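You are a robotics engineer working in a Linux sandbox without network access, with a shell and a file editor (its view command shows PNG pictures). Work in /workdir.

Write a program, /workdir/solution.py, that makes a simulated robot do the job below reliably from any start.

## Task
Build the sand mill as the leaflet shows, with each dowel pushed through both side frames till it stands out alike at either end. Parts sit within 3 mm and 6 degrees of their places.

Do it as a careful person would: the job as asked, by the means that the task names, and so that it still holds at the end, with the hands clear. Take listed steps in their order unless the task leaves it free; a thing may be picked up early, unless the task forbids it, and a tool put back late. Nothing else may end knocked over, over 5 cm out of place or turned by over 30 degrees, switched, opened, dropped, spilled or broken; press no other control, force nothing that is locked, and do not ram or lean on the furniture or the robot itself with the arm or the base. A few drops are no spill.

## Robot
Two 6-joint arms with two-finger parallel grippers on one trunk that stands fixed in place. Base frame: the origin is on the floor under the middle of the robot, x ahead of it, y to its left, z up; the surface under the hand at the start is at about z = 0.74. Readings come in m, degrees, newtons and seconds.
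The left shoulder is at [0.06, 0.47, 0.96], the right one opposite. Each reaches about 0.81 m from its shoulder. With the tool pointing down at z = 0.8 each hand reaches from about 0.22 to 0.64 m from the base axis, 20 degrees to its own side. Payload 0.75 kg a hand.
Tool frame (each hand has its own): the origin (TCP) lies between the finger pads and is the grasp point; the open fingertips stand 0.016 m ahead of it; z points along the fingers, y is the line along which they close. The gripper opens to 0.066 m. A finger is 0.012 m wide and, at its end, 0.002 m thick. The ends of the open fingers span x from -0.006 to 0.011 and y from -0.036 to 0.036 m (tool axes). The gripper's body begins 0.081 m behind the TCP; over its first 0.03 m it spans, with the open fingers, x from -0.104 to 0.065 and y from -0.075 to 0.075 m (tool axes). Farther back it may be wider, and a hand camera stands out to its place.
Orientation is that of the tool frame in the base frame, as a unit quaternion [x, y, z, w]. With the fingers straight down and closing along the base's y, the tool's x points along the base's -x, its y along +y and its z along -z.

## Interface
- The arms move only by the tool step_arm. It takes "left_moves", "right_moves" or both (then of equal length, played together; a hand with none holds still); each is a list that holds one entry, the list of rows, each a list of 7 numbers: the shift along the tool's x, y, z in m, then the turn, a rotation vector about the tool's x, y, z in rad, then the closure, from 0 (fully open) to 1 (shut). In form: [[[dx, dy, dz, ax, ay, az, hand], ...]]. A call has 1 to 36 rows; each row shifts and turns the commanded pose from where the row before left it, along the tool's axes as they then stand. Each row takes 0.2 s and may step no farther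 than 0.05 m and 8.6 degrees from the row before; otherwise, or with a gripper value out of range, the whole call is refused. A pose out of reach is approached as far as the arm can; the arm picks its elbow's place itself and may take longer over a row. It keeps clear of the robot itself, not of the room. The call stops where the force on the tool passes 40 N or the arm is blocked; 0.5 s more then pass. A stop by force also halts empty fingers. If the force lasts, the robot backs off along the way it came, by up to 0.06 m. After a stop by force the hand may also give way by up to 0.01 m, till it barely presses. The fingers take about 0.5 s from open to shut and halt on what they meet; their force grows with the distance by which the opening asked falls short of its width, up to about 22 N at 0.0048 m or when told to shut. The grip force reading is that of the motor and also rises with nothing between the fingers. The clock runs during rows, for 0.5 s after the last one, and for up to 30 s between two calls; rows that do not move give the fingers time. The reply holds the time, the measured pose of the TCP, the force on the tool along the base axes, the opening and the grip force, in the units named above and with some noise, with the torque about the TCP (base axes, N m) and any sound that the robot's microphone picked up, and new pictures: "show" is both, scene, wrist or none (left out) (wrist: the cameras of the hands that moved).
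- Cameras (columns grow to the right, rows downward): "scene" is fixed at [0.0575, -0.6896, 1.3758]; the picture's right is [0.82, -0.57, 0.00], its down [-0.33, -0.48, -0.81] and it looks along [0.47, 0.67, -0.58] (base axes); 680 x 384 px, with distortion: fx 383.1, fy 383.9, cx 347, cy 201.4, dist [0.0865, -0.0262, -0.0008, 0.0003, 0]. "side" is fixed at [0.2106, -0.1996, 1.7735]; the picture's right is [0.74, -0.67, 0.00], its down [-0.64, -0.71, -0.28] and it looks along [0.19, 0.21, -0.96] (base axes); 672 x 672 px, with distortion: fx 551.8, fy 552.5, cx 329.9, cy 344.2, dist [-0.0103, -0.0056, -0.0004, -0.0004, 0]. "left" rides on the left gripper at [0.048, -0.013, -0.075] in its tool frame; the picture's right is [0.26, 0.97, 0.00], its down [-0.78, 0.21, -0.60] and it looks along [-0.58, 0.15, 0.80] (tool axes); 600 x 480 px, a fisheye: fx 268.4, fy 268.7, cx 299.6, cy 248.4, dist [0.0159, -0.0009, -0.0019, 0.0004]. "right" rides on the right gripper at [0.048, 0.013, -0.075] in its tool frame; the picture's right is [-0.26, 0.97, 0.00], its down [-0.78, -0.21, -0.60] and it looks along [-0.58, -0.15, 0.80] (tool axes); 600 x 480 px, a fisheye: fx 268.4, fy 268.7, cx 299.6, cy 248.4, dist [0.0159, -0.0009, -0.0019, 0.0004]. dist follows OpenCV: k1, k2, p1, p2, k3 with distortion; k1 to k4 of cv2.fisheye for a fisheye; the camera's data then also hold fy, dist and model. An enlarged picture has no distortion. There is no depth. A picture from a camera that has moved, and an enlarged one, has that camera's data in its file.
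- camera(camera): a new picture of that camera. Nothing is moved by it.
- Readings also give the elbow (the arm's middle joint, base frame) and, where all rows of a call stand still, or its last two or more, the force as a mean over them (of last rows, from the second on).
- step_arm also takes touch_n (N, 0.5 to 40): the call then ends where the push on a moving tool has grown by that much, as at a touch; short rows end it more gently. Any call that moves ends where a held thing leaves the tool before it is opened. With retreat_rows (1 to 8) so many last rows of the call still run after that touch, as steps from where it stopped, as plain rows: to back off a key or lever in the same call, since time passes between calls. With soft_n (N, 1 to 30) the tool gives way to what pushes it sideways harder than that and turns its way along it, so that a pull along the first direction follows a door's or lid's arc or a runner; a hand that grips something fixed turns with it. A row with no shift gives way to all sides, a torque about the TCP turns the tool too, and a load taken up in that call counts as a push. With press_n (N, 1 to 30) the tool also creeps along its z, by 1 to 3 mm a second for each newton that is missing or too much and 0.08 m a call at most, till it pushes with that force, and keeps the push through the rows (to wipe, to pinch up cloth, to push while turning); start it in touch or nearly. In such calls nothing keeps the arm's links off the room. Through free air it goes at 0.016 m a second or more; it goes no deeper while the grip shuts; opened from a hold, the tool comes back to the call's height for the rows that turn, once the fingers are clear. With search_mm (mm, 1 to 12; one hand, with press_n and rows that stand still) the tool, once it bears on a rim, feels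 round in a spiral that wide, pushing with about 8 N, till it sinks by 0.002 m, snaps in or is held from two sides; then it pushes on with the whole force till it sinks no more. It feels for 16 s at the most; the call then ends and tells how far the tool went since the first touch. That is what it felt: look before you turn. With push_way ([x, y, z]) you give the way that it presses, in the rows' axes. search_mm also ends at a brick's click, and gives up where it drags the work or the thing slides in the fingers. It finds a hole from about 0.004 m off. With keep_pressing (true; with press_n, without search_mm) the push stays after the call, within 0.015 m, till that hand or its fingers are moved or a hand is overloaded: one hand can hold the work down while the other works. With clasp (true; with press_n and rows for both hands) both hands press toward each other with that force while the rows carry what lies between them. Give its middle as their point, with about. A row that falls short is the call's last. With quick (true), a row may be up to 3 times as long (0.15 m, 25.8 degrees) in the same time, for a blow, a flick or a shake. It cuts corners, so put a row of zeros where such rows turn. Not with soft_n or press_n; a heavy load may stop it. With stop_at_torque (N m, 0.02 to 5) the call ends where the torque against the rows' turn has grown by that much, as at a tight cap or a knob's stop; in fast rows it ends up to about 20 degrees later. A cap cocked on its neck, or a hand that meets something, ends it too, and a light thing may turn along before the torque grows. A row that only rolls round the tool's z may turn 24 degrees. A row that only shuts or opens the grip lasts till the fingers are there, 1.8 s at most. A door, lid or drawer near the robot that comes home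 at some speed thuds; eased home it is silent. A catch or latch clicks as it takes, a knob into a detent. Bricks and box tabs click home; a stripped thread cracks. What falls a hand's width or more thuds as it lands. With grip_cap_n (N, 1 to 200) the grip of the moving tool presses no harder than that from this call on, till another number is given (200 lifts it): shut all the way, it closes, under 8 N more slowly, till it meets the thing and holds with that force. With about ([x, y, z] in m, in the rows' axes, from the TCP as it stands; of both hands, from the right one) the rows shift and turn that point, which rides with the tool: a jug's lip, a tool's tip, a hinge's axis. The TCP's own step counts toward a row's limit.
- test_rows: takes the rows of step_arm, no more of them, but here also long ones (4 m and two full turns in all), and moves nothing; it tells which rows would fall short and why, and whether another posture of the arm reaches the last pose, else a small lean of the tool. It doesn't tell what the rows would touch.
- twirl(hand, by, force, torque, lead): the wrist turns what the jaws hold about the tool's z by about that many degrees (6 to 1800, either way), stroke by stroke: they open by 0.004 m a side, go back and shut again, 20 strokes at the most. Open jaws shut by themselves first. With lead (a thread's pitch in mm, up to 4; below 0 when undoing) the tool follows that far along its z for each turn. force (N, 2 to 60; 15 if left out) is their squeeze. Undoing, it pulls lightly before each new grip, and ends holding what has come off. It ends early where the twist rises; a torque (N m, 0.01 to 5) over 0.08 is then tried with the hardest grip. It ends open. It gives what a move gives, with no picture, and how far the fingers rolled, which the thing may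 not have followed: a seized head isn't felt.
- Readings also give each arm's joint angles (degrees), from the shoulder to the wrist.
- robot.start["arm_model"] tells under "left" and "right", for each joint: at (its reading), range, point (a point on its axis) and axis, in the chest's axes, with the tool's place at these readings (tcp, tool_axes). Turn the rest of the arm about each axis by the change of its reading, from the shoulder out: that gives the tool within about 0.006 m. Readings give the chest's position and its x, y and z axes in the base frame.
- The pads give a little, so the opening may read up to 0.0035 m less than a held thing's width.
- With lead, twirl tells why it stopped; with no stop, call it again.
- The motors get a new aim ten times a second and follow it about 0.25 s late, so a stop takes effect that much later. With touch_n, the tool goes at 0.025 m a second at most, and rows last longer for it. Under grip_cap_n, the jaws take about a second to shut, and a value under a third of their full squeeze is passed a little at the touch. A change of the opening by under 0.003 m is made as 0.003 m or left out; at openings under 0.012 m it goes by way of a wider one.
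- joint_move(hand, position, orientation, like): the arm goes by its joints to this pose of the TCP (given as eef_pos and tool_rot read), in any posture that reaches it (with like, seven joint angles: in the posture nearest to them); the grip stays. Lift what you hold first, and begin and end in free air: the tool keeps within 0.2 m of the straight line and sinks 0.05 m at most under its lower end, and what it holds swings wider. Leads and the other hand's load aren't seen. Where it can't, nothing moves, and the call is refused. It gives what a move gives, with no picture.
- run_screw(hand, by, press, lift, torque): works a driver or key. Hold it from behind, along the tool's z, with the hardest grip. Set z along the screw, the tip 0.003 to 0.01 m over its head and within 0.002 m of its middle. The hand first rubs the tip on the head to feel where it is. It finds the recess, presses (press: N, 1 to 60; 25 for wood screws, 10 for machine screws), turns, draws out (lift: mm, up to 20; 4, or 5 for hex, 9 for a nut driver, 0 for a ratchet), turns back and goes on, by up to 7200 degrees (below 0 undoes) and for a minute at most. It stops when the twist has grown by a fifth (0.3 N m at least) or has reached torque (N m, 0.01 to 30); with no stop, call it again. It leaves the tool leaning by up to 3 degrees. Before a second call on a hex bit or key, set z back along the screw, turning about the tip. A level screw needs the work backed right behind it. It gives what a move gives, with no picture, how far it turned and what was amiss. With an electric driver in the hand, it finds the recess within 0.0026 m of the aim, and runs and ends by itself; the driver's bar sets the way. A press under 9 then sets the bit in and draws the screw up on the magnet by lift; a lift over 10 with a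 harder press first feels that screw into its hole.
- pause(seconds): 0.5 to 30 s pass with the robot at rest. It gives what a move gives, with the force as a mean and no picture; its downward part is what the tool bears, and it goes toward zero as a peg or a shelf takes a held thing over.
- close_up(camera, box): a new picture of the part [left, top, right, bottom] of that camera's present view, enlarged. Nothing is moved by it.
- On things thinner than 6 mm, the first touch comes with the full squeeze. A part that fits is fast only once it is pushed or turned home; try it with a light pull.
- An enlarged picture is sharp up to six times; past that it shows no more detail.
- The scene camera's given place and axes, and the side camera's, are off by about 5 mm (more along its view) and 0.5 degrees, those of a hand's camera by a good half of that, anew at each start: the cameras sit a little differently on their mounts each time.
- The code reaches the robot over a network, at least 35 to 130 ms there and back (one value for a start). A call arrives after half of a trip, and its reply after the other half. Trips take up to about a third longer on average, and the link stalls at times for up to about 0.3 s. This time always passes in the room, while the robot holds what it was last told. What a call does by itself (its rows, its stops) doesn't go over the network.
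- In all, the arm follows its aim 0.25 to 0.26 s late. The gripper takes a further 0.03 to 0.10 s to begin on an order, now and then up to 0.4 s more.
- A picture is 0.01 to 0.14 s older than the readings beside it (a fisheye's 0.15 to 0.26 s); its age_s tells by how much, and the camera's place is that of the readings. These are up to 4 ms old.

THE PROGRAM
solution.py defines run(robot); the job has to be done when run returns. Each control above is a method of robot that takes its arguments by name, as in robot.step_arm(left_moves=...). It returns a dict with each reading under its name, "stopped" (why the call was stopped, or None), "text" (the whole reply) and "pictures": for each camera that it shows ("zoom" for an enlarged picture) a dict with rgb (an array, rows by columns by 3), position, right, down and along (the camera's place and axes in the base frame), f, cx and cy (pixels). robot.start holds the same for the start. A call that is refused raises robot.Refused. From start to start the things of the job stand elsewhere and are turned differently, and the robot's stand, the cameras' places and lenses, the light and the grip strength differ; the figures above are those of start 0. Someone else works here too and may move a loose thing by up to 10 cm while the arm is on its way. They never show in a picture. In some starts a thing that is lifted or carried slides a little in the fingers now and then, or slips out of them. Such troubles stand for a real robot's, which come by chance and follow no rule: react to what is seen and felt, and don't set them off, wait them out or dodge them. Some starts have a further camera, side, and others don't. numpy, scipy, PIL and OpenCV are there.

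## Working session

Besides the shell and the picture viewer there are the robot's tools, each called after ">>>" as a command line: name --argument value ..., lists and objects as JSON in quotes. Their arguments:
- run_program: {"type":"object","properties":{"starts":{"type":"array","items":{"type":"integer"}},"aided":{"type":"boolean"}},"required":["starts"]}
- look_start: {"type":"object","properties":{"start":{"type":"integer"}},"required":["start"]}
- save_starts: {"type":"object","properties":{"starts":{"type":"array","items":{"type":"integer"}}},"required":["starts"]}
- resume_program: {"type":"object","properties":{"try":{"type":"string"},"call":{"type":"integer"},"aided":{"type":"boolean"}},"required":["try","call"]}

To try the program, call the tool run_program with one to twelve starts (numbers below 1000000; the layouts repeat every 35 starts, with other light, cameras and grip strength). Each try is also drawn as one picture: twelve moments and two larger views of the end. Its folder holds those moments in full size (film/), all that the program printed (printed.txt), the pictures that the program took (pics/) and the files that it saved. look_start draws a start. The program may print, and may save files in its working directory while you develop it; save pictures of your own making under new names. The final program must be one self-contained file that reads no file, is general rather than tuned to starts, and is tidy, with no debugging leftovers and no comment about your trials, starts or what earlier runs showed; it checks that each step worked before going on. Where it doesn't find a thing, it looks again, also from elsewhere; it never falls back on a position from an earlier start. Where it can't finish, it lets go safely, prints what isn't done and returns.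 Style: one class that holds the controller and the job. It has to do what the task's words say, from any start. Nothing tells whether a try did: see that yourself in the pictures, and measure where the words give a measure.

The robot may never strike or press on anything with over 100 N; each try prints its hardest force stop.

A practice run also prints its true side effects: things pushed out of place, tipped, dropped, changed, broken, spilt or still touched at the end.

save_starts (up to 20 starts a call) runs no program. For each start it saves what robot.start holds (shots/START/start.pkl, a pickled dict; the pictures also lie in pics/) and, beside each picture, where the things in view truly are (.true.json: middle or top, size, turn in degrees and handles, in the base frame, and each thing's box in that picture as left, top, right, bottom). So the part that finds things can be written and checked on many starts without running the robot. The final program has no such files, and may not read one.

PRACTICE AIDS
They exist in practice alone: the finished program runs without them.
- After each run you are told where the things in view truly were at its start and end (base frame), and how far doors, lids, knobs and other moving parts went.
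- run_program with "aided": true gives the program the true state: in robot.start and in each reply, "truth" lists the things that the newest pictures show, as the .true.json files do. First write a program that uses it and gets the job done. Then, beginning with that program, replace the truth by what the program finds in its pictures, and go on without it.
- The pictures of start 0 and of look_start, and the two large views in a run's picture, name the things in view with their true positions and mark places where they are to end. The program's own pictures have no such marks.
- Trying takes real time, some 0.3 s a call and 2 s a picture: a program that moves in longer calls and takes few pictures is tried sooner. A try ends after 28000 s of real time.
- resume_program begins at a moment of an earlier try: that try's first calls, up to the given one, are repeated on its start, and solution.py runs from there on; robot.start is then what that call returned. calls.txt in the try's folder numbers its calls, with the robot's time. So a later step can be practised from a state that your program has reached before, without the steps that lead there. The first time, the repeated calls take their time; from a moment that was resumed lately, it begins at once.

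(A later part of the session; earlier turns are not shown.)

```bash
cd /workdir && cat src/i_job.py
```

```text
    # ------------------------------------------------------------ the job

    def across_frames(self, x, z):
        """The pose midway between the frames at a place of their outline, its y leading through both."""
        a, b = (apply(self.place(name), np.array([x, 0, z]) * MM) for name in self.frames)
        base = self.place("base")[:3, :3]
        y = unit(a - b) * np.sign((a - b) @ base[:, 1])
        ahead = unit(np.cross(y, base[:, 2]))
        return pose((a + b) / 2, np.column_stack([ahead, y, np.cross(ahead, y)]))

    def turn_costs(self, hand, goal, away):
        """The turns that leave the held part as it is, and how hard it is to set it in each."""
        name = self.held(hand)
        turns, short = symmetries(self.kind[name], 5), shift(y=-SHORT * (name in self.dowels))
        tools = self.bring(hand, goal @ turns @ short)
        cost = self.efforts(hand, tools, self.opening[hand] + 1, self.scatter(hand, tools), self.obstacles(but=[name]), away)
        if np.isinf(cost.min()):
            self.hold[hand] = None
            raise Setback(f"the {name} lies badly in the fingers")
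        order = np.argsort(cost)[:np.isfinite(cost).sum()]
        return turns[order], cost[order]

    def offset(self, name, goal, way):
        """How far the part's leading end is beside its line into the goal, and how far it has to go."""
        points = SHAPES[self.kind[name]]["points"]
        ahead = points @ goal[:3, :3].T @ way
        points = points[ahead > ahead.max() - 13 * MM]
        rest = apply(goal, points) - apply(self.place(name), points)
        return norm(rest - np.outer(rest @ way, way)).max() / MM, (rest @ way).max() / MM

    def bring(self, hand, goal):
        """The pose of the tool at which the held part is at the goal."""
        return goal @ inv(self.local[self.held(hand)])

    def jostled(self, mm=0.7, lean=0.3):
        """Allows for the mill having given way to a touch: it slides, and its frames lean in their slots."""
        self.loosen("base", spread((mm, mm, 0.05), (0.03, 0.03, 0.4 * mm)))
        together, coupled = np.zeros(len(self.cover)), self.parent["deck"] == "base"
        for name in self.kind:
            if self.parent[name] == "base" and name != "tray":
                slide = adjoint(inv(self.local[name])) @ np.r_[-Y * self.local[name][2, 3] * DEG, 0, 0, 0]
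                together[self.block[name]] = own = (LEANING if name in self.frames else slide) * lean
                self.loosen(name, spread(0.1, 0.05) * (name not in self.frames) + np.outer(own, own) * (0.02 if coupled else 0.5))
        self.cover += np.outer(together, together)

    def line_up(self, hand, goal, way, distance, mates, mouth=None):
        """Brings the held part in line with the goal, that many millimetres before it, as both cameras see it."""
        name = self.held(hand)
        for _ in range(4):
            self.line(hand, self.bring(hand, pose(-distance * MM * way) @ goal()), 0.3)
            self.loosen(name, self.slip(name, 0.5, 1))
            before = self.offset(name, goal(), way)[0]
            mate, *_, part = zip(*(self.look(eye, *mates, name, at=mouth) for eye in (OTHER[hand], hand)))
            if not any(part):
                raise Setback(f"the {name} has slipped", name)
            if False in mate and not any(mate):
                raise Setback(f"the {mates[0]} isn't where it was", mates[0])
            say('   lined up',before,self.offset(name, goal(), way))
            if self.offset(name, goal(), way)[0] < 1.5:
                return

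    def advance(self, hand, goal, depth, way=-Z):
        """Moves the held part that way to the goal; False if it is stopped. Around the mouth, which lies so many
        millimetres before the goal, it goes in small steps, and it enters only in line."""
        name, stalls, waits = self.held(hand), 0, 0
        aside, left = self.offset(name, goal(), way)
        least = left
        while left > 1.2 and stalls < 3:
            wait = depth - 1 < left < depth + 6 and aside > 1.0 and waits < 6
            step = max(0, left - 14, min(left - 3, depth + 3) if left > depth - 4 else 0)
            to_go = max(left, depth + 2) if wait else step - 2 * stalls
            self.line(hand, self.bring(hand, pose(-to_go * MM * way) @ goal()), 0.12, to_go > depth - 2 and not stalls)
            aside, left = self.offset(name, goal(), way)
            waits, stalls, least = waits + wait, 0 if wait or least - left > 1 else stalls + 1, min(least, left)
            say('   advance %.1f -> %.1f aside %.1f'%(to_go,left,aside),self.reply[hand+'_ft_force'])
        return left < 3

    def mill(self):
        """The parts that a dowel is measured against."""
        return ["base", *(name for name in (*self.frames, "deck") if name in self.fitted)]

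    def aligned(self, name, goal):
        """The goal for a round part, turned about its axis as the part is."""
        return goal @ nearest(symmetries(self.kind[name], 1), inv(goal) @ self.place(name))

    def to_go(self, dowel):
        """How many millimetres a dowel that has entered its hole is short of its place."""
        return -(inv(self.fitted[dowel]()) @ self.place(dowel))[1, 3] / MM

    def thread(self, dowel):
        """Takes in that a dowel's axis leads through the holes that it has passed."""
        for y in (-25, 25):
            hole = (inv(self.place(dowel)) @ self.fitted[dowel]() @ shift(y=y))[:3, 3]
            if abs(hole[1]) < 45 * MM:
                self.assume((adjoint(pose(-hole)) @ self.rates(dowel, "base"))[[0, 2]], hole[::2], 0.3 * MM)

    def track(self, hand):
        """Measures the held dowel and the mill, either of which may have given way."""
        name = self.held(hand)
        self.jostled(0.7, 1.2)
        self.loosen(name, self.slip(name, 0.5, 2))
        for eye in (OTHER[hand], hand):
            self.look(eye, *self.mill(), name)
        if name in self.fitted:
            self.thread(name)

    def leading(self, hand, goal):
        """The tool's pose in the goal's axes at which the held dowel lies there."""
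        return inv(goal) @ self.bring(hand, self.aligned(self.held(hand), goal))

    def twist(self, hand, goal, lead, step):
        """Turns the held dowel to and fro about its axis while the hand goes on by so many millimetres.
        Pushed without turning, a dowel wedges itself in its hole."""
        share, boxes = np.linspace(0, 1, 13)[1:], self.obstacles(hand, [*self.frames, *WHEELS])
        along = (inv(goal) @ self.place(hand) @ inv(lead))[1, 3] / MM + step * (0.3 + 0.7 * share)
        for swing in SWINGS:
            tools = goal @ shift(y=along) @ about(1, swing * np.sin(2 * np.pi * share)) @ lead
            q = self.joints(hand, tools)
            if np.isfinite(strain(q)).all() and np.abs(np.diff(q, axis=0)).max() < 10 * DEG:
                gaps = self.gaps(hand, q, boxes, self.opening[hand])
                if gaps.min() > min(4 * MM, gaps[-1] - 2 * MM):
                    break
        say('   twist',swing,'%.1f'%step)
        self.play(hand, tools)

    def enter(self, hand, goal):
        """Brings the held dowel's tip into the hole of the nearer frame."""
        name, way = self.held(hand), goal()[:3, 1]
        for _ in range(5):
            self.line_up(hand, goal, way, 81, self.mill(), apply(goal(), -0.028 * Y))
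            self.advance(hand, lambda: goal() @ shift(y=-75.5), 0.5, way)
            self.twist(hand, goal(), self.leading(hand, goal()), self.offset(name, goal(), way)[1] - 71)
            self.track(hand)
            aside, left = self.offset(name, goal(), way)
            say('   ENTERED',aside,left,np.round([self.lean(f) for f in self.frames],1),mmdeg(self.place('base'))[[0,1,5]])
            if aside < 2.5 and left < 73.5:
                self.fitted[name] = goal
                return
        raise Setback(f"the {name} doesn't find its hole")

    def centre(self, hand, goal):
        """Holds a wheel in line with the holes, its hub close behind the nearer frame: leaning with the push, that
        frame would clamp the dowel. It is held a little high, since the frames lift easily."""
        wheel, way = self.held(hand), goal()[:3, 1]
        self.loosen(wheel, self.slip(wheel, 0.2, 1))
        self.look(hand, *self.mill(), wheel)
        along = (self.place("base") - goal())[:3, 3] @ way - HUB_REACH * MM
        place = pose(along * way + 0.5 * MM * Z) @ self.aligned(wheel, goal())
        for tolerance in np.arange(0.6, 1.2, 0.05):
            off = np.abs((place - self.place(wheel))[:3, 3] @ self.place("base")[:3, :3] * [1, 0.7, 1]).max()
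            if off < tolerance * MM and self.resting[hand] is not None:
                break
            self.line(hand, self.bring(hand, place), 0.12, wheel not in self.fitted, True)
        say('   centred',round(tolerance,2),mmdeg(inv(self.place("base"))@self.place(wheel)@inv(place)@pose(place[:3,3],self.place("base")[:3,:3]))[3:],(self.place(wheel)-place)[:3,3]@self.place("base")[:3,:3]/MM)

    def depth(self, dowel, frame):
        """How many millimetres a dowel's tip has come into the nearer (0) or the farther (1) frame."""
        goal = self.fitted[dowel]()
        middles = sorted((inv(goal) @ self.place(name) @ shift(z=(inv(self.place(name)) @ goal)[2, 3] / MM))[1, 3] for name in self.frames)
        return 51 - self.to_go(dowel) - middles[frame] / MM

    def feed(self, hand, left, enough=1.0):
        """Twists the held dowel on, or back, for as many millimetres as are left; False if it doesn't get there.
        Where it lags, it backs off before it can drag the mill along, and both hands aim anew."""
        name, other, origin = self.held(hand), OTHER[hand], self.place("base")
        goal, wheel = self.fitted[name], self.held(other)
        lead, least, stalls, lags = self.leading(hand, goal()), abs(left()), 0, 0
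        while stalls < 12 and norm((self.place("base") - origin)[:3, 3]) < 15 * MM:
            if lags == 2:
                self.twist(hand, goal(), lead, -3 * np.sign(left()))
                self.adrift.update({*HANDS} - self.firm)
                self.track(hand)
                lead, lags = self.leading(hand, goal()), 0
                if wheel:
                    self.centre(other, goal)
            before, step = left(), np.clip(1.15 * left(), -5, 5)
            self.twist(hand, goal(), lead, step)
            self.track(hand)
            say('   FED',stalls,lags,'left %.1f'%left(),mmdeg(inv(goal())@self.place(name))[[0,1,2,3,5]],wheel and np.round((self.place(wheel)-goal())[:3,3]@self.place("base")[:3,:3]/MM,1),np.round([self.lean(f) for f in self.frames],1),mmdeg(self.place('base'))[[0,1,5]])
            if wheel and (inv(self.place(name)) @ self.place(wheel))[1, 3] < 63 * MM:
                self.fitted[wheel] = goal
            if abs(left()) < enough + 0.3 * min(stalls, 3):
                return True
            lags = lags + 1 if (before - left()) * step < 0.45 * step ** 2 else 0
            stalls, least = (0, abs(left())) if abs(left()) < least - 1.5 else (stalls + 1, least)
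        return False

    def pull_out(self, hand):
        """Twists the held dowel back out of the nearer frame."""
        name = self.held(hand)
        self.feed(hand, lambda: -6 - self.depth(name, 0), 2.5)
        if self.depth(name, 0) < 0:
            del self.fitted[name]
            self.fitted.pop(self.held(OTHER[hand]), None)

    def seat(self, name, target, depth, mates, parent, force=4):
        """Sets a part straight down into its place, which it enters by that many millimetres."""
        away = (depth + 20) * MM * Z
        self.empty_hands(but=name)
        hand = self.fetch(name, self.worth(name, target()[None], away))
        turn = self.turn_costs(hand, target(), away)[0][0]
        tools = self.bring(hand, shift(z=[0, depth + 20]) @ target() @ turn)
        self.clear_for(hand, tools, None)
        self.go(hand, self.joints(hand, tools[1]))
        self.check_hold(hand)
        self.watch(OTHER[hand], apply(target(), SHAPES[self.kind[name]]["points"].mean(0) / 2), [name, *mates],
                   hand_shapes(hand, tools[0], self.opening[hand] + SLACK))
        if self.look(OTHER[hand], *mates, name, close=True)[0] is False:
            raise Setback(f"the {mates[0]} isn't where it was", mates[0])
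        for _ in range(3):
            self.line_up(hand, lambda: target() @ turn, -Z, depth + 6, mates)
            if self.advance(hand, lambda: target() @ turn, depth):
                self.press(hand, -force * Z)
            self.jostled()
            self.loosen(name, self.slip(name, 2, 1.5))
            for eye in (hand, OTHER[hand]):
                self.look(eye, *mates, name)
            if self.offset(name, target() @ turn, -Z)[1] < 3:
                break
            self.line(hand, shift(z=8) @ self.place(hand), 0.15, False)
        else:
            self.hold[hand] = None
            raise Setback(f"the {name} didn't go in")
        self.let_go(hand, parent, steady=target() @ turn if name in self.frames else None)
        self.fitted[name] = target
        self.jostled(0.7, 1.5)
        self.look(OTHER[hand], *mates, name, close=True)
        self.check_seat(name)
        if name in self.frames:
            lean = exp(-self.lean(name) * LEANING)
            self.add(name, "base", inv(self.place("base")) @ target() @ lean, spread(0.15, 0.08) + np.outer(LEANING, LEANING))
        self.settle()

    def check_seat(self, *names):
        self.examine(*names)
        for name in names:
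            off = inv(self.fitted[name]()) @ self.place(name)
            if norm(off[:3, 3]) > 2.8 * MM or off[2, 2] < np.cos(5 * DEG):
                del self.fitted[name]
                raise Setback(f"the {name} doesn't sit in its place")

    def first_hold(self, name, target, away, hands):
        value = self.worth(name, target @ shift(y=[-SHORT, SHORT] if name in self.dowels else [0]), away, hands)
        return {hand: np.where(np.arange(len(value[hand])) == 0, value[hand], np.inf) for hand in HANDS}

    def take_up(self, dowel, wheel, target):
        """Gets a dowel ready beside the mill, and then a wheel into the other hand."""
        holder, pusher, along = self.holder, OTHER[self.holder], 0.1 * target()[:3, 1]
        self.empty_hands(but=dowel)
        if self.parent[dowel] not in HANDS:
            self.review()
        self.clear_site()
        if not self.at_hand(wheel, holder):
            self.put_aside(wheel, holder)
        self.fetch(dowel, self.first_hold(dowel, target(), along, [pusher]))
        roll = self.turn_costs(pusher, target(), along)[0][0]
        self.go(pusher, self.joints(pusher, self.bring(pusher, target() @ roll @ shift(y=-110))))
        self.check_hold(pusher)
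        self.fetch(wheel, self.first_hold(wheel, target(), 0.06 * Z, [holder]))
        if not self.held(pusher):
            raise Setback(f"the {wheel} wheel is hard to get at")

    def pair(self, target):
        """The turns for the held wheel and the held dowel at which the two hands have the most room."""
< truncated lines 266-290 >
... roll

        def waiting():
            return pose(-MM * way) @ target() @ turn

        self.go(pusher, self.joints(pusher, self.bring(pusher, goal() @ shift(y=-110))))
        self.check_hold(pusher)
        self.go(holder, self.joints(holder, self.bring(holder, self.across_frames(0, 165) @ turn)))
        self.check_hold(holder)
        self.go(pusher, self.joints(pusher, self.bring(pusher, goal() @ shift(y=-110))), False)
        self.look(holder, *self.mill())
        if abs(self.worst_lean()) > 2:
            raise Setback("the frames lean")
        self.line_up(holder, waiting, -Z, 62, self.mill())
        self.advance(holder, lambda: shift(z=26) @ waiting(), 14)
        self.line(pusher, self.bring(pusher, goal() @ shift(y=-88)), 0.3)
        self.loosen(wheel, self.slip(wheel, 1, 2))
        for eye in (pusher, holder):
            self.look(eye, *self.mill(), wheel, at=self.place(wheel)[:3, 3])
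        if not self.advance(holder, waiting, 40):
            raise Setback(f"the {wheel} wheel didn't go in")
        self.centre(holder, goal)
        self.enter(pusher, goal)
        self.centre(holder, goal)
        self.push_home(pusher)
        self.settle()

    def sweep(self, hand, way, length):
        """The room that a hand needs to go on that way for so many millimetres, twisting what it holds."""
        axes = self.place(self.held(hand) or hand)
        swings = axes @ about(1, [-SWINGS[0], SWINGS[0]] if self.held(hand) else [0]) @ inv(axes)
        return [shape for share, swing in product((0.5, 1), swings)
                for shape in hand_shapes(hand, pose(share * length * MM * way) @ swing @ self.place(hand), 24)]

    def push_home(self, hand):
        """Twists the held dowel through both frames; above the deck, the fingertips push it the last bit.
        A wheel is held till the dowel lies in both frames: let go sooner, it would cock and clamp the dowel."""
        name, other = self.held(hand), OTHER[hand]
        way, short = self.fitted[name]()[:3, 1], SHORT * ("deck" in self.fitted)
        if self.held(other):
            if not self.feed(hand, lambda: 6.5 - self.depth(name, 1), 2):
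                raise Setback(f"the {name} doesn't go through")
            self.let_go(other, "base", 110)
            self.brace(other, way, name, self.sweep(hand, way, self.to_go(name)))
            self.track(hand)
        if not self.feed(hand, lambda: self.to_go(name) - short, 0.7):
            raise Setback(f"the {name} doesn't go home")
        status(self)
        self.let_go(hand, "base", 25)
        self.jostled(0.7, 1)
        self.loosen(name, spread((0.3, 1.5, 0.3), 0.5))
        if short:
            self.nudge(name, [hand], braced=True)
        else:
            self.unbrace(other, way)

    def resume(self, dowel):
        """Takes hold again of a dowel that is only part of the way in, and pushes it home."""
        target, left = self.fitted[dowel], abs(self.to_go(dowel))
        turns = symmetries("dowel", 5)
        turns = turns[turns[:, 1, 1] * self.to_go(dowel) > 0]
        way, tools = (target() @ turns[0])[:3, 1], target() @ turns @ PUSHING
        costs = {hand: self.efforts(hand, tools, 10, 0, self.obstacles(but=[dowel]), left * MM * way) for hand in HANDS}
        hand = min(HANDS, key=lambda h: costs[h].min())
        if np.isinf(costs[hand].min()):
            raise Setback(f"the end of the {dowel} is out of reach")
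        roll = turns[costs[hand].argmin()]
        turn = nearest(symmetries("dowel", 5), inv(self.place(dowel)) @ target() @ roll)
        self.grip(hand, dowel, 0, turn @ HOLDS["dowel"]["tool"][0])
        self.fitted[dowel] = lambda: target() @ roll
        self.line(hand, self.bring(hand, self.aligned(dowel, target() @ roll @ shift(y=-left))), 0.12, False)
        wheel = dict(zip(self.dowels, WHEELS)).get(dowel)
        if wheel is None or self.depth(dowel, 1) > 3 and wheel in self.fitted:
            self.brace(OTHER[hand], way, dowel, self.sweep(hand, way, left))
        elif wheel in self.fitted:
            self.catch(OTHER[hand], wheel, target(), self.sweep(hand, way, left - 18))
        else:
            self.pull_out(hand)
            raise Setback(f"the {dowel} has missed its wheel")
        self.track(hand)
        self.push_home(hand)

    def catch(self, hand, wheel, target, keep_clear):
        """Takes hold again of a wheel that hangs on its dowel."""
        self.add(wheel, "base", inv(self.place("base")) @ self.aligned(wheel, target), spread((1, 2, 1), (2, 15, 2)))
        grasps = symmetries(wheel, 5) @ HOLDS[wheel]["tool"][0]
        tools, boxes = self.place(wheel) @ grasps, self.obstacles(but=[wheel], more=keep_clear)
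        costs = self.efforts(hand, tools, 38, self.scatter(hand, tools), boxes, 0.06 * Z)
        if np.isinf(costs.min()):
            raise Setback(f"the {wheel} wheel is hard to get at")
        tool = tools[costs.argmin()]
        above = self.joints(hand, tool @ shift(z=-np.arange(110, 59, -10)))
        self.set_opening(hand, FULL_OPENING)
        self.go(hand, above[np.isfinite(strain(above)).argmax()], False)
        self.look(hand, *self.mill(), wheel, at=target[:3, 3])
        self.grip(hand, wheel, 0, nearest(grasps, inv(self.place(wheel)) @ tool))

    def lean(self, frame):
        return (inv(self.place("base")) @ self.place(frame))[1, 2] / DEG

    def worst_lean(self):
        return max(map(self.lean, self.frames), key=abs) if {*NAMES["frame"]} <= {*self.fitted} else 0

    def worst_dowel(self):
        """How many millimetres the dowel is off its place that is the farthest off, and its name."""
        return max(((abs(self.to_go(name)), name) for name in self.dowels if name in self.fitted), default=(0, None))

    def vagueness(self, name):
        """How far, in millimetres, a fitted part's ends may be from where they are thought to be in the mill."""
        kind = self.kind[name]
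        scale = np.repeat([1, norm(SHAPES[kind]["points"]).max()], 3)
        if HOLDS[kind]["axis"] is not None:
            scale[3 + HOLDS[kind]["axis"]] = 0
        return np.sqrt((np.diag(self.doubt(name, "base")) * scale ** 2).max()) / MM

    def examine(self, *names):
        """Measures fitted parts against the base, from new places as long as one of them is in doubt."""
        for hand in HANDS:
            self.look(hand, "base", *names)
        for hand in HANDS * 2 + (None,):
            for name in {*names} & {*self.dowels}:
                self.thread(name)
            vague = [name for name in names if self.vagueness(name) > 0.8]
            say('   vague',[(n,round(self.vagueness(n),2)) for n in names])
            if not vague:
                return
            if hand is None:
                raise Setback(f"the {vague[0]} isn't where it was put", vague[0])
            self.watch(hand, apply(self.place(vague[0]), SHAPES[self.kind[vague[0]]]["points"]).mean(0), ["base", *vague])
            self.look(hand, "base", *names, close=True)

    def brace_plan(self, hand, way, watched=None, keep_clear=()):
        """The cost, the tool's pose on the base, and the opening with which a hand would brace the mill."""
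        base = self.place("base")
        tools, openings, cost = BRACES["deck" in self.fitted]
        tools = about(2, 180 * (way @ base[:3, 1] < 0)) @ tools
        beside = self.beside(way) @ base @ tools
        cost = self.efforts(hand, beside, openings - SLACK, cost, self.obstacles(more=keep_clear), 0 * Z)
        cost += 0.3 * np.nan_to_num(np.abs(self.joints(hand, beside) - self.q[hand]).max(1))
        for k in np.flatnonzero(np.isfinite(cost)) if watched else ():
            gap = self.gaps(hand, self.joints(hand, beside[k]), boxes_of(keep_clear), openings[k])
            cost[k] += 4 * max(1 - gap / 0.04, 0) ** 2 - 0.4 * self.insight(hand, beside[k], watched)
        return cost.min(), tools[cost.argmin()], openings[cost.argmin()]

    def beside(self, way):
        """The shift that takes bracing fingers clear of frames which lean that way."""
        lean = max(self.lean(name) * np.sign(way @ self.place("base")[:3, 1]) for name in self.frames)
        return pose((5 * MM + 0.16 * DEG * (lean if "deck" in self.fitted else max(lean, 0))) * way)

    def brace(self, hand, way, watched=None, keep_clear=(), beyond=0):
        """Stands the frames upright and holds them against a push that way: leaning, they would clamp a dowel.
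        Frames that a dowel keeps splayed come parallel if they are pushed some millimetres beyond, to their stops."""
        cost, tool, opening = self.brace_plan(hand, way, watched, keep_clear)
        if np.isinf(cost):
            raise Setback(f"the {hand} hand can't steady the frames")
        if not watched:
            self.clear_for(hand, self.place("base") @ tool @ shift(z=[0, -45]), opening)
        self.set_opening(hand, opening)
        self.go(hand, self.joints(hand, self.beside(way) @ self.place("base") @ tool @ shift(z=-45)), not watched)
        self.look(hand, *self.mill())
        for back in (18, 0):
            self.line(hand, self.beside(way) @ self.place("base") @ tool @ shift(z=-back), 0.3)
        if beyond:
            self.line(hand, pose(-beyond * MM * way) @ self.place("base") @ tool, 0.1, False)
        self.line(hand, self.place("base") @ tool, 0.1, False)
        self.stand_firm(hand, self.place("base") @ tool)
        self.jostled(0.4, 2.5)
        for name in self.frames:
            change = self.lean(name) + beyond / 2.6 * np.sign(way @ self.place("base")[:3, 1])
            if change * way @ self.place("base")[:3, 1] > 0:
                self.assume(self.rates(name, "base")[3:4], [change * DEG], DEG)
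        self.look(hand, *self.mill())
        say('   braced',mmdeg(inv(self.place("base") @ tool)@self.place(hand)),'lean',[round(self.lean(f),1) for f in self.frames])

    def unbrace(self, hand, way):
        self.line(hand, pose(4 * MM * way) @ self.place(hand) @ shift(z=-3), 0.15)
        self.draw_back(hand, 45)
        self.jostled(0.3, 1.5)

    def nudge(self, dowel, hands=HANDS, braced=False):
        """Pushes a dowel by its end, with shut fingertips, till it stands out alike. Gripped, it would bind."""
        target, sign = self.fitted[dowel], np.sign(self.to_go(dowel))
        way, turns = sign * target()[:3, 1], symmetries("dowel", 5)
        tips = (turns[turns[:, 1, 1] * sign > 0, None] @ FINGERTIPS).reshape(-1, 4, 4)

        def tool(to_go, tip):
            return pose(-to_go * MM * way) @ target() @ tip

        def left():
            return sign * self.to_go(dowel)

        costs = {hand: self.efforts(hand, tool(0, tips), -SLACK, 0, self.obstacles(but=[dowel]), (left() + 15) * MM * way)
                 + np.nan_to_num(np.abs(self.joints(hand, tool(0, tips)) - self.q[hand]).max(1)) * (4 if braced else 0.3)
                 for hand in hands}
        hand = min(hands, key=lambda h: costs[h].min())
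        if np.isinf(costs[hand].min()):
            raise Setback(f"the end of the {dowel} is out of reach")
        tip, mates = tips[costs[hand].argmin()], ["base", *self.frames, dowel]
        self.set_opening(hand, 0)
        self.go(hand, self.joints(hand, tool(left() + 15, tip)), not braced)
        if not braced:
            self.brace(OTHER[hand], way, dowel, self.sweep(hand, way, left() + 15))
        for eye in (OTHER[hand], hand):
            self.look(eye, *mates, at=apply(self.place(dowel), np.zeros(3)) if eye != hand else None)
        self.trim(hand, tool(left() + 4, tip), 1.0)
        for _ in range(10):
            say('   nudge left',left(),mmdeg(inv(tool(left(),tip))@self.place(hand)),'lean',[round(self.lean(f),1) for f in self.frames],self.reply[hand+'_ft_force'])
            if left() < 0.7:
                break
            self.line(hand, tool(max(left() - 8, 0.25 * left() - 0.5), tip), 0.1, False)
            pushed = max((self.place(hand) - tool(left(), tip))[:3, 3] @ way, 0)
            self.local[dowel] = inv(self.place("base")) @ pose(pushed * way) @ self.place(dowel)
            self.jostled(0.4, 0.7)
            self.loosen(dowel, spread((0.2, 1, 0.2), 0.2))
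            for eye in (OTHER[hand], hand):
                self.look(eye, *mates)
        self.line(hand, tool(20, tip), 0.3)
        self.unbrace(OTHER[hand], way)

    def gauge(self, dowel):
        """Measures from close by how many millimetres a dowel is off its place."""
        self.loosen(dowel, spread((0.2, 2, 0.2), 0.2))
        for hand in HANDS:
            self.watch(hand, self.place(dowel)[:3, 3], ["base", dowel])
            self.look(hand, *self.mill(), dowel, close=True)
            self.thread(dowel)
        return abs(self.to_go(dowel))

    def settle(self):
        """Sees to it that the frames stand upright and the dowels stand out alike."""
        for attempt in range(10):
            self.examine(*(name for name in self.fitted if name in (*self.frames, *self.dowels, "deck")))
            status(self)
            off, dowel = self.worst_dowel()
            allowed = 2.0 if "hopper" in self.fitted or attempt > 4 else 1.4
            if off > 23 or off > 4 and attempt % 4 == 3:
                self.resume(dowel)
            elif abs(self.worst_lean()) > (0.9 if "deck" in self.fitted and attempt < 3 else 1.3):
                way = np.sign(self.worst_lean()) * self.place("base")[:3, 1]
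                hand = min(HANDS, key=lambda h: self.brace_plan(h, way)[0])
                splayed = dowel and np.ptp([self.lean(name) for name in self.frames]) > 1.5 and attempt % 3 == 1
                self.brace(hand, way, beyond=8 if splayed and "deck" not in self.fitted else 0)
                self.unbrace(hand, way)
            elif off < allowed:
                return
            elif self.gauge(dowel) > allowed:
                self.nudge(dowel)
        raise Setback("the mill doesn't come straight")

    def pin(self, dowel, hole):
        """Pushes a dowel through the tabs above the deck."""
        def target():
            return self.across_frames(*HOLES[hole])

        self.empty_hands(but=dowel)
        self.clear_site()
        _, hand, way, _ = self.push_plan(self.place("base"), hole, HANDS, self.obstacles(but=[dowel]))
        if hand is None:
            raise Setback(f"there is no room to push the {dowel} in")
        self.fetch(dowel, self.first_hold(dowel, target(), 0.1 * way, [hand]))
        rolls, costs = self.turn_costs(hand, target(), 0.1 * way)
        roll = rolls[np.argmin(costs + 10 * ((target() @ rolls)[:, :3, 1] @ way < 0))]
        tools = self.bring(hand, target() @ roll @ shift(y=[0, -50, -100]))
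        self.clear_for(hand, tools, None)
        self.go(hand, self.joints(hand, tools[2]))
        self.check_hold(hand)
        way = (target() @ roll)[:3, 1]
        self.brace(OTHER[hand], way, "deck", self.sweep(hand, way, 100))
        self.enter(hand, lambda: target() @ roll)
        self.push_home(hand)
        self.settle()
```

```bash
cd /workdir && sed -n 262,295p src/i_job.py && cat src/k_run.py
```

```text
            raise Setback(f"the {wheel} wheel is hard to get at")

    def pair(self, target):
        """The turns for the held wheel and the held dowel at which the two hands have the most room."""
        holder, pusher = self.holder, OTHER[self.holder]
        rolls, roll_costs = self.turn_costs(pusher, target, 0.1 * target[:3, 1])
        pushing = self.joints(pusher, self.bring(pusher, target @ rolls @ shift(y=-20)))
        roll_costs = roll_costs + 0.3 * np.abs(pushing - self.q[pusher]).max(1)
        best = (np.inf,)
        for turn, cost in zip(*self.turn_costs(holder, target, 0.06 * Z)):
            shapes = [s for tool in self.bring(holder, shift(z=[0, 40]) @ target @ turn) for s in hand_shapes(holder, tool, 52)]
            total = cost + roll_costs + 3 * np.maximum(1 - self.gaps(pusher, pushing, boxes_of(shapes), 11) / 0.04, 0) ** 2
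            if total.min() < best[0]:
                best = (total.min(), turn, rolls[total.argmin()])
        return best[1:]

    def axle(self, dowel, hole, wheel):
        """Holds a wheel between the frames and pushes a dowel through all three."""
        def target():
            return self.across_frames(*HOLES[hole])

        holder, pusher = self.holder, OTHER[self.holder]
        if (self.held(holder), self.hold.get(holder), self.held(pusher), self.hold.get(pusher)) != (wheel, 0, dowel, 0):
            self.take_up(dowel, wheel, target)
        turn, roll = self.pair(target())
        way = (target() @ roll)[:3, 1]

        def goal():
            return target() @ roll

        def waiting():
            return pose(-MM * way) @ target() @ turn

        self.go(pusher, self.joints(pusher, self.bring(pusher, goal() @ shift(y=-110))))

    def assemble(self):
        """Does the steps of the leaflet that are still to do."""
        if self.missing(*HOLDS):
            self.survey()
        if not (self.fitted or self.dowels and np.allclose(self.site, self.place("base"), atol=0.03)):
            self.empty_hands(but="base")
            self.place_base()
            back = inv(self.place("base"))
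            self.frames = sorted(NAMES["frame"], key=lambda name: self.place(name)[0, 3])
            self.dowels = sorted(NAMES["dowel"], key=lambda name: norm((back @ self.place(name))[:3, 3]))
            self.first_side = np.sign((back @ self.place(self.frames[0]))[1, 3])

        def on(part, x=0, y=0, z=0):
            return lambda: self.place(part) @ shift(x, y, z)

        steps = [(self.seat, "tray", on("base", z=-12), 12, ["base"], "base"),
                 (self.seat, self.frames[0], on("base", y=25 * self.first_side), 11, ["base"], "base"),
                 (self.seat, self.frames[1], on("base", y=-25 * self.first_side), 11, ["base"], "base"),
                 (self.axle, self.dowels[0], "low axle", "yellow"),
                 (self.axle, self.dowels[1], "high axle", "red"),
                 (self.seat, "deck", lambda: self.across_frames(0, 140), 27, self.frames, "base"),
                 (self.pin, self.dowels[2], "low pin"),
                 (self.pin, self.dowels[3], "high pin"),
                 (self.seat, "hopper", on("deck", -14, 0, -6), 12, ["deck"], "deck"),
                 (self.seat, "sieve", on("hopper", z=37), 7, ["deck", "hopper"], "hopper")]
        for step, name, *details in steps:
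            if name not in self.fitted:
                step(name, *details)
        self.check_seat("hopper", "sieve")

    # ------------------------------------------------------------ setbacks

    def withdraw(self, hand):
        """Takes a hand out of a narrow place, the way that it came."""
        name = self.held(hand)
        if name in self.fitted and name in self.dowels and self.depth(name, 1) < 2:
            wheel = dict(zip(self.dowels, WHEELS)).get(name)
            if wheel not in self.fitted or self.parent[wheel] in HANDS:
                self.pull_out(hand)
        if name in self.fitted:
            return self.let_go(hand, "base", 30 if name in self.dowels else 110)
        if name is None:
            if self.closure[hand] == 1:
                self.set_opening(hand, self.opening[hand] + SLACK, 3)
            way = -self.place(hand)[:3, 2]
        elif name in self.dowels and self.gaps(hand, self.q[hand], boxes_of([(SITE, self.place("base"))])) < -0.04:
            way = -self.place(name)[:3, 1]
        else:
            way = Z
        tools = pose(np.arange(0, 0.121, 0.01)[:, None] * way) @ self.place(hand)
        q = self.joints(hand, tools)
        reach = np.isfinite(q).all(1).cumprod().sum()
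        gaps = self.gaps(hand, q[:reach], self.obstacles(hand)).clip(max=0.015)
        if gaps.argmax():
            self.line(hand, tools[gaps.argmax()], 0.15, False)

    def empty_hands(self, but=None):
        """Sets down what the hands hold: properly if that can be done, else just as it is."""
        for hand in HANDS:
            name = self.held(hand)
            try:
                if name not in (None, but):
                    self.put_aside(name, self.holder if name in WHEELS else None)
            except Setback:
                if self.dropped(hand) or self.parent[name] not in HANDS:
                    raise
                self.lay_down(self.parent[name])
                self.find(name)

    def dropped(self, hand):
        """Whether the part that a hand should hold is gone."""
        return bool(self.held(hand)) and self.opening[hand] < min(self.gripped[hand] / 3, 2)

    def recover(self, suspects, again):
        """After a setback: frees the hands, and finds out where everything is."""
        self.adrift, self.firm = {*HANDS}, set()
        self.take(self.robot.pause(seconds=1.0))
        self.lost.update(name for name in suspects if name in self.kind and self.parent[name] not in HANDS)
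        for hand in filter(self.dropped, HANDS):
            name = self.held(hand)
            self.attach(name, "base" if name in self.fitted else None)
            self.loosen(name, self.jolt(name))
            if name not in self.fitted:
                self.local[name][2, 3] = TABLE_TOP
                self.lost.add(name)
        for hand in sorted(HANDS, key=lambda hand: self.held(hand) not in self.dowels):
            self.withdraw(hand)
        for hand in HANDS:
            name = self.held(hand)
            if name in suspects:
                self.loosen(name, self.jolt(name))
                if not self.held(OTHER[hand]) and self.watch(OTHER[hand], self.place(name)[:3, 3], [name]):
                    self.look(OTHER[hand], name)
                again |= self.look(hand, name)[0] is False
        if self.fitted:
            self.jostled(2, 2)
        off, dowel = self.worst_dowel()
        if off > 23:
            self.loosen(dowel, spread(3, 6))
            self.thread(dowel)
        self.find_lost()
        if again or off > 3 or abs(self.worst_lean()) > 2:
            self.empty_hands()
        if not self.missing(*HOLDS) and not any(map(self.held, HANDS)):
            self.review()
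            self.settle()

    def find_lost(self):
        while self.lost:
            name = min(self.lost)
            self.find(name)
            self.lost.discard(name)

    def build(self):
        """Builds the mill, and takes the work up again after setbacks. True if it is done."""
        setbacks = []
        while sum(done == len(self.fitted) for done, _ in setbacks) < 8 and len(setbacks) < 25:
            try:
                if setbacks:
                    self.recover(setbacks[-1][1][1:], setbacks.count(setbacks[-1]) > 1)
                self.assemble()
                return True
            except Failure as error:
                print("Giving up:", error)
                break
            except Exception as error:
                setbacks.append((len(self.fitted), error.args if isinstance(error, Setback) else (repr(error),)))
                print("Setback:", setbacks[-1][1][0])
                say('SETBACK',error.args,[f.name for f in traceback.extract_tb(error.__traceback__)][1:],'' if isinstance(error,Setback) else 'BUG '+traceback.format_exc())
        return False

    def finish(self):
        """Sets down what the hands still hold, and takes them out of the way. What fails is tried once more."""
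        self.firm = set()
        for step in (*(partial(self.withdraw, hand) for hand in HANDS), self.empty_hands,
                     *(partial(self.step_aside, hand) for hand in HANDS)):
            for _ in range(2):
                try:
                    step()
                    break
                except Exception as error:
                    print("While clearing away:", error)

    def run(self):
        done = self.build()
        self.finish()
        if done:
            print("The sand mill is built.")
        else:
            parts = [name for kind in HOLDS for name in NAMES.get(kind, [kind]) if name not in ("base", *self.fitted)]
            print("Not done:", "fitting the " + ", ".join(parts) if parts else "the last check of the mill")


def run(robot):
    SandMill(robot).run()
```

```bash
cd /workdir && cat src/e_core.py src/a_head.py
```

```text
# ---------------------------------------------------------------- the controller and the job

MODEL_ERROR = spread(0.15, 0.12)
CLEARANCE, LIFT = 22 * MM, 30 * MM
# Ever bolder searches for a route: waypoints, loss of room at an end, its gain with distance, clearance, risk to a load.
ROUTE_ROUNDS = ((70, 2 * MM, 0.15, CLEARANCE, 4), (140, 2 * MM, 0.08, 18 * MM, 5), (220, 3 * MM, 0.03, 14 * MM, 30))
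EVIDENCE = 0.6


class Setback(Exception):
    """A step didn't go as planned. The message may be followed by the name of a part that has to be looked for."""


class Failure(Exception):
    """The job can't be finished."""


class SandMill:
    def __init__(self, robot):
        self.robot = robot
        self.dice = np.random.default_rng(0)
        self.parent, self.local, self.block, self.kind = {}, {}, {}, {}
        self.cover = np.zeros((0, 0))
        self.q, self.opening, self.offsets = {}, {}, {}
        self.aim, self.closure, self.resting = {}, {}, {}
        self.adrift, self.firm = {*HANDS}, set()
        self.shoulder, self.table_tone, self.lens = {}, {}, {}
        self.hold, self.gripped, self.lost = {}, {}, set()
        self.frames, self.dowels, self.fitted = [], [], {}
        self.site, self.holder, self.first_side, self.reserved = None, None, 1, []
        self.table, self.surveyed = ConvexHull(GROUND.reshape(-1, 3)[:, :2]).equations, False
        start = robot.start
        for hand in HANDS:
            picture = start["pictures"][hand]
            axes = Rotation.from_matrix(np.array([picture[k] for k in ("right", "down", "along")]).T).as_matrix()
            shoulder = np.add(start["chest position"], start["arm_model"][hand]["point"][1])
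            self.shoulder[hand], self.offsets[hand], self.lens[hand] = shoulder, np.zeros(6), picture
            self.add(hand + " stand", None, pose(shoulder), spread(4, 0.4))
            self.add(hand + " arm", hand + " stand", np.eye(4), np.diag(([0.5, 0.5, 0.5, 2, 1.5, 2] * np.array(DEG)) ** 2))
            self.add(hand, hand + " arm", np.eye(4), spread(0.35, 0.1))
            self.q[hand] = self.posture(start, hand)
            mount = inv(pose(shoulder) @ forward(self.q[hand])) @ pose(picture["position"], axes)
            self.add(hand + " camera", hand, mount, spread((2.5, 2.5, 3.5), 0.35))
            self.aim[hand], self.closure[hand], self.resting[hand] = aims_for(self.q[hand], 0), 0.0, self.q[hand]
        self.take(start)

    # ------------------------------------------------------------ what is known
    # Stands, arms, hands, cameras and parts form a tree of poses. Each has six numbers in the filter:
    # a small motion in its own axes or, for an arm, the errors of its six joints.

    def add(self, name, parent, T, doubt, kind=None):
        if name not in self.block:
            self.block[name] = slice(len(self.cover), len(self.cover) + 6)
            self.cover = np.pad(self.cover, (0, 6))
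        block = self.block[name]
        self.cover[block], self.cover[:, block] = 0, 0
        self.cover[block, block] = doubt
        self.parent[name], self.local[name] = parent, T
        if kind:
            self.kind[name] = kind

    def place(self, name):
        return np.eye(4) if name is None else self.place(self.parent[name]) @ self.local[name]

    def rates(self, name, seen_from=None):
        """How the pose of one thing, seen from another, changes with the numbers in the filter."""
        if name is None:
            return np.zeros((6, len(self.cover)))
        rates = adjoint(inv(self.local[name])) @ self.rates(self.parent[name])
        rates[:, self.block[name]] = jacobian(self.q[name[:-4]]) if name.endswith(" arm") else np.eye(6)
        if seen_from:
            rates -= adjoint(inv(self.place(name)) @ self.place(seen_from)) @ self.rates(seen_from)
        return rates

    def doubt(self, name, seen_from=None):
        rates = self.rates(name, seen_from)
        return rates @ self.cover @ rates.T

    def loosen(self, name, doubt):
        self.cover[self.block[name], self.block[name]] += doubt

    def learn(self, rates, matrix, vector):
        """Takes in a measurement, given as an information matrix and vector."""
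        across = self.cover @ rates.T
        gain = across @ np.linalg.inv(np.eye(len(rates)) + matrix @ rates @ across)
        self.cover = self.cover - gain @ matrix @ across.T
        self.cover = (self.cover + self.cover.T) / 2
        change = gain @ vector
        for name, block in self.block.items():
            if name.endswith(" arm"):
                self.offsets[name[:-4]] += change[block]
                self.local[name] = forward(self.q[name[:-4]] + self.offsets[name[:-4]])
            else:
                self.local[name] = self.local[name] @ exp(change[block])

    def assume(self, rates, changes, deviation):
        """Takes in something that has to be so: numbers that have these rates are to change by that much."""
        self.learn(rates, np.eye(len(rates)) / deviation ** 2, np.asarray(changes) / deviation ** 2)

    def attach(self, name, parent):
        """From now on the part moves with that parent."""
        change = np.eye(len(self.cover))
        change[self.block[name]] = self.rates(name, parent)
        self.local[name], self.parent[name] = inv(self.place(parent)) @ self.place(name), parent
        self.cover = change @ self.cover @ change.T

    def turn_round(self, name):
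        """Names the axes of a part that is the same both ways round the other way."""
        change = np.eye(len(self.cover))
        change[self.block[name], self.block[name]] = adjoint(about(2, 180))
        self.local[name], self.cover = self.local[name] @ about(2, 180), change @ self.cover @ change.T

    def held(self, hand):
        return next((name for name in self.kind if self.parent[name] == hand), None)

    def carried_by(self, name, carrier):
        return name is not None and (name == carrier or self.carried_by(self.parent[name], carrier))

    def posture(self, reply, hand):
        """The joint angles, made finer with the reading of the tool's pose."""
        q = np.delete(reply[hand + "_joint angles"], 2) * JOINT_SIGNS[hand] * DEG
        read = pose(reply[hand + "_eef_pos"] - self.shoulder[hand],
                    Rotation.from_quat(reply[hand + "_tool_rot"]).as_matrix())
        rates = jacobian(q)
        weighted = rates.T @ np.linalg.inv(spread(0.1, 0.04))
        return q + np.linalg.solve(weighted @ rates + np.eye(6) / (0.035 * DEG) ** 2,
                                   weighted @ log(inv(forward(q)) @ read))

    def take(self, reply):
        """Takes in the readings. What is left of an arm's error fades as the arm moves on."""
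        self.reply = reply
        for hand in HANDS:
            q, block = self.posture(reply, hand), self.block[hand]
            keep = np.exp(-np.abs(q - self.q[hand]).sum() / 0.8)
            self.cover[block] *= keep
            self.cover[:, block] *= keep
            self.loosen(hand, (1 - keep ** 2) * spread(0.35, 0.1) + spread(0.05, 0.015))
            self.local[hand] = exp(keep * log(self.local[hand]))
            self.local[hand + " arm"] = forward(q + self.offsets[hand])
            self.q[hand], self.opening[hand] = q, reply[hand + "_opening"] / MM

    def joints(self, hand, T):
        """The joint readings at which the tool truly has that pose."""
        return backward(inv(self.place(hand + " stand")) @ T @ inv(self.local[hand])) - self.offsets[hand]

    def tool(self, hand, q):
        return self.place(hand + " stand") @ forward(q + self.offsets[hand]) @ self.local[hand]

    # ------------------------------------------------------------ moving the arms

    def anchor(self, hand):
        """Sets the commanded pose anew where it isn't known well, at the place where the arm is.
        The robot refuses that while its arms are close together; then it has to wait."""
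        aim = aims_for(self.q[hand], 0)
        with suppress(self.robot.Refused):
            self.take(self.robot.joint_move(hand=hand, position=(aim[:3, 3] + self.shoulder[hand]).tolist(),
                                            orientation=Rotation.from_matrix(aim[:3, :3]).as_quat().tolist()))
            self.aim[hand], self.resting[hand] = aim, self.q[hand]
            self.adrift.discard(hand)

    def send(self, aims):
        """Plays poses for one or both hands. An arm that has none is asked to stay where it is;
        if it creeps away from there, its commanded pose must lie farther that way."""
        count = max(len(poses) for poses in aims.values())
        moves, ends, self.firm = {}, {}, self.firm - {*aims}
        for hand in (hand for hand in HANDS if hand not in self.firm):
            if hand not in aims and self.resting[hand] is not None:
                creep = log(inv(forward(self.resting[hand])) @ forward(self.q[hand]))
                if hand in self.adrift or norm(creep[:3]) < 0.7 * MM:
                    continue
                self.aim[hand] = self.aim[hand] @ exp(creep * 1.5 * MM / norm(creep[:3]))
                say('   creep',hand,creep[:3]/MM)
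            if hand in self.adrift:
                self.anchor(hand)
            poses = aims[hand] if hand in aims else aims_for(self.q[hand][None], 0)
            poses = np.concatenate([self.aim[hand][None], poses, np.repeat(poses[-1:], count - len(poses), 0)])
            moves[hand + "_moves"] = [np.c_[log(inv(poses[:-1]) @ poses[1:]), [self.closure[hand]] * count].tolist()]
            ends[hand], self.resting[hand] = poses[-1], None if hand in aims else self.q[hand]
        self.take(self.robot.step_arm(**moves))
        self.aim.update(ends)
        if self.reply["stopped"]:
            self.aim.update({hand: aims_for(self.q[hand], 0) for hand in ends})
            self.adrift, self.resting, self.firm = {*HANDS}, dict(self.q), set()
            raise Setback(f"the arm {self.reply['stopped']}")

    def follow(self, hand, path, speed=1.0, free=True, stay=False, retry=True):
        """Runs from the present posture along a path of postures, starting and ending softly, if need be ready to stay there.
        Where the tool comes to rest in free air tells how far off the commanded pose is."""
        path = np.vstack([self.q[hand], path])
        lengths = pace(path, speed)
        if lengths[-1] > 30:
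            path = resample(path, lengths, np.linspace(0, lengths[-1], 81))
            self.follow(hand, path[1:41], speed, free)
            return self.follow(hand, path[41:], speed, free)
        ramp = 1 + int(np.ceil(min(2.5, np.sqrt(lengths[-1]))))
        rate = np.convolve(np.ones(int(np.ceil(lengths[-1] + 1e-6))), np.ones(ramp))
        rows = resample(path, lengths, np.r_[0, np.cumsum(rate)] / rate.sum() * lengths[-1])
        way = np.clip(np.diff(rows, axis=0) * (rate.sum() / rate)[:, None] / (0.08 * DEG), -1, 1)
        aims = aims_for(rows[1:], way)[[*range(len(way)), *[-1] * (3 if stay else 1)]]
        self.send({hand: np.concatenate([aims, aims_for(rows[-1:], 0)]) if stay else aims})
        self.resting[hand] = self.q[hand] if stay else None
        miss = log(inv(forward(path[-1])) @ forward(self.q[hand]))
        if free and (norm(miss[:3]) > 8 * MM or norm(miss[3:]) > 3 * DEG):
            self.adrift.add(hand)
            say('   short',hand,miss[:3]/MM,self.q[hand]/DEG)
            if not retry or norm(miss[:3]) > 25 * MM:
                raise Setback(f"the {hand} arm fell short")
            return self.follow(hand, path[-1:], 0.3, free, stay, False)
        if free:
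            limit = np.repeat([2 * MM, 0.4 * DEG], 3)
            self.aim[hand] = self.aim[hand] @ exp((0.3 if lengths[-1] > 3 else 0.12) * np.clip(miss, -limit, limit))

    def line(self, hand, T, speed=1.0, free=True, stay=False):
        path = self.joints(hand, straight(self.place(hand), T, 12))
        if not np.isfinite(path).all() or np.abs(np.diff(path, axis=0)).max() > 25 * DEG:
            raise Setback("a straight move leads out of reach")
        self.follow(hand, path[1:], speed, free, stay)

    def trim(self, hand, T, mm=1.2, speed=0.3):
        """A short move through free air, repeated while the tool comes to rest farther off than that."""
        for _ in range(4):
            if norm((self.place(hand) - T)[:3, 3]) > mm * MM or norm(log(inv(T) @ self.place(hand))[3:]) > mm * DEG:
                self.line(hand, T, speed)

    def set_opening(self, hand, opening, rows=2):
        """Stands still with the fingers that many millimetres apart (None: as they are)."""
        if opening is not None:
            self.closure[hand] = float(np.clip(1 - opening / FULL_OPENING, 0, 1))
        self.send({hand: np.repeat(aims_for(self.q[hand][None], 0), rows, 0)})
        self.resting[hand] = self.q[hand]

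    def stand_firm(self, hand, T):
        """Leaves a hand commanded to that pose, so that it resists a push instead of settling where it is pushed to."""
        self.send({hand: aims_for(self.joints(hand, T)[None], 0)})
        self.firm.add(hand)

    def play(self, hand, tools):
        """Runs a hand through a few poses that lie close together, one a row."""
        q = np.vstack([self.q[hand], self.joints(hand, tools)])
        if not np.abs(np.diff(q, axis=0)).max() < 15 * DEG:
            raise Setback("a small move leads out of reach")
        self.send({hand: aims_for(q[1:], np.clip(np.diff(q, axis=0) / (0.05 * DEG), -1, 1))[[*range(len(tools)), -1]]})

    def press(self, hand, force):
        """Leans on what the tool touches with that force (base axes), and eases off again."""
        q = self.q[hand]
        lean = COMPLIANCE * (jacobian(q)[:3].T @ (force @ self.place(hand)[:3, :3]))
        share = np.array([0.2, 0.4, 0.6, 0.8, 1, 1, 1])[:, None]
        self.send({hand: aims_for(q + share * lean, np.clip(lean / (0.3 * DEG), -1, 1))})
        self.set_opening(hand, None)
"""Builds the sand mill with two arms and their hand cameras.

Pictures are matched against models of the parts. One Kalman filter keeps the poses of all parts
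together with the errors of both arms, so that each picture also calibrates the arm that took it.
"""
from contextlib import suppress
from functools import partial
from itertools import product

import cv2
import numpy as np
from scipy.sparse.csgraph import dijkstra
from scipy.spatial import ConvexHull
from scipy.spatial.transform import Rotation

cv2.setNumThreads(1)
MM = 1e-3
DEG = np.pi / 180
X, Y, Z = np.eye(3)
TABLE_TOP = 0.74


# ---------------------------------------------------------------- rigid motions
# Poses are 4 x 4 matrices; most of these functions also take stacks of them.

def spin(axis, angle):
    """The turn about axis 0, 1 or 2."""
    turn = np.zeros(np.shape(angle) + (3, 3))
    a, b = (axis + 1) % 3, (axis + 2) % 3
    turn[..., axis, axis] = 1
    turn[..., a, a] = turn[..., b, b] = np.cos(angle)
    turn[..., b, a] = np.sin(angle)
    turn[..., a, b] = -turn[..., b, a]
    return turn


def pose(place=(0, 0, 0), turn=np.eye(3)):
    T = np.zeros(np.broadcast_shapes(np.shape(place)[:-1], turn.shape[:-2]) + (4, 4))
    T[..., :3, :3], T[..., :3, 3], T[..., 3, 3] = turn, place, 1
    return T


def shift(x=0, y=0, z=0):
    """A pure shift, given in millimetres."""
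    return pose(np.stack(np.broadcast_arrays(x, y, z), -1) * MM)


def about(axis, degrees):
    return pose(turn=spin(axis, np.asarray(degrees) * DEG))


def inv(T):
    back = np.swapaxes(T[..., :3, :3], -1, -2)
    return pose(-(back @ T[..., :3, 3:])[..., 0], back)


def apply(T, points):
    moved = np.asarray(points) @ np.swapaxes(T[..., :3, :3], -1, -2)
    return moved + (T[..., :3, 3] if np.ndim(points) == 1 else T[..., None, :3, 3])


def exp(step):
    """The pose of a six-vector of shift and rotation vector."""
    return pose(step[..., :3], Rotation.from_rotvec(step[..., 3:]).as_matrix())


def log(T):
    return np.concatenate([T[..., :3, 3], Rotation.from_matrix(T[..., :3, :3]).as_rotvec()], -1)


def adjoint(T):
    """Maps a small motion given in T's own axes to the axes that T is given in."""
    A = np.zeros((6, 6))
    A[:3, :3] = A[3:, 3:] = T[:3, :3]
    A[:3, 3:] = np.cross(T[:3, 3], T[:3, :3].T).T
    return A


def norm(v):
    return np.sqrt(np.einsum("...i,...i", v, v))


def unit(v):
    return v / np.maximum(norm(v), 1e-12)[..., None]


def nearest(turns, T):
    """The one of these turns that is most like the pose's."""
    return turns[np.einsum("kij,ij->k", turns[:, :3, :3], T[:3, :3]).argmax()]


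def spread(mm, degrees):
    """A six-by-six covariance from deviations of place and turn (one value or three each)."""
    return np.diag(np.r_[np.broadcast_to(mm, 3) * MM, np.broadcast_to(degrees, 3) * DEG] ** 2)
```

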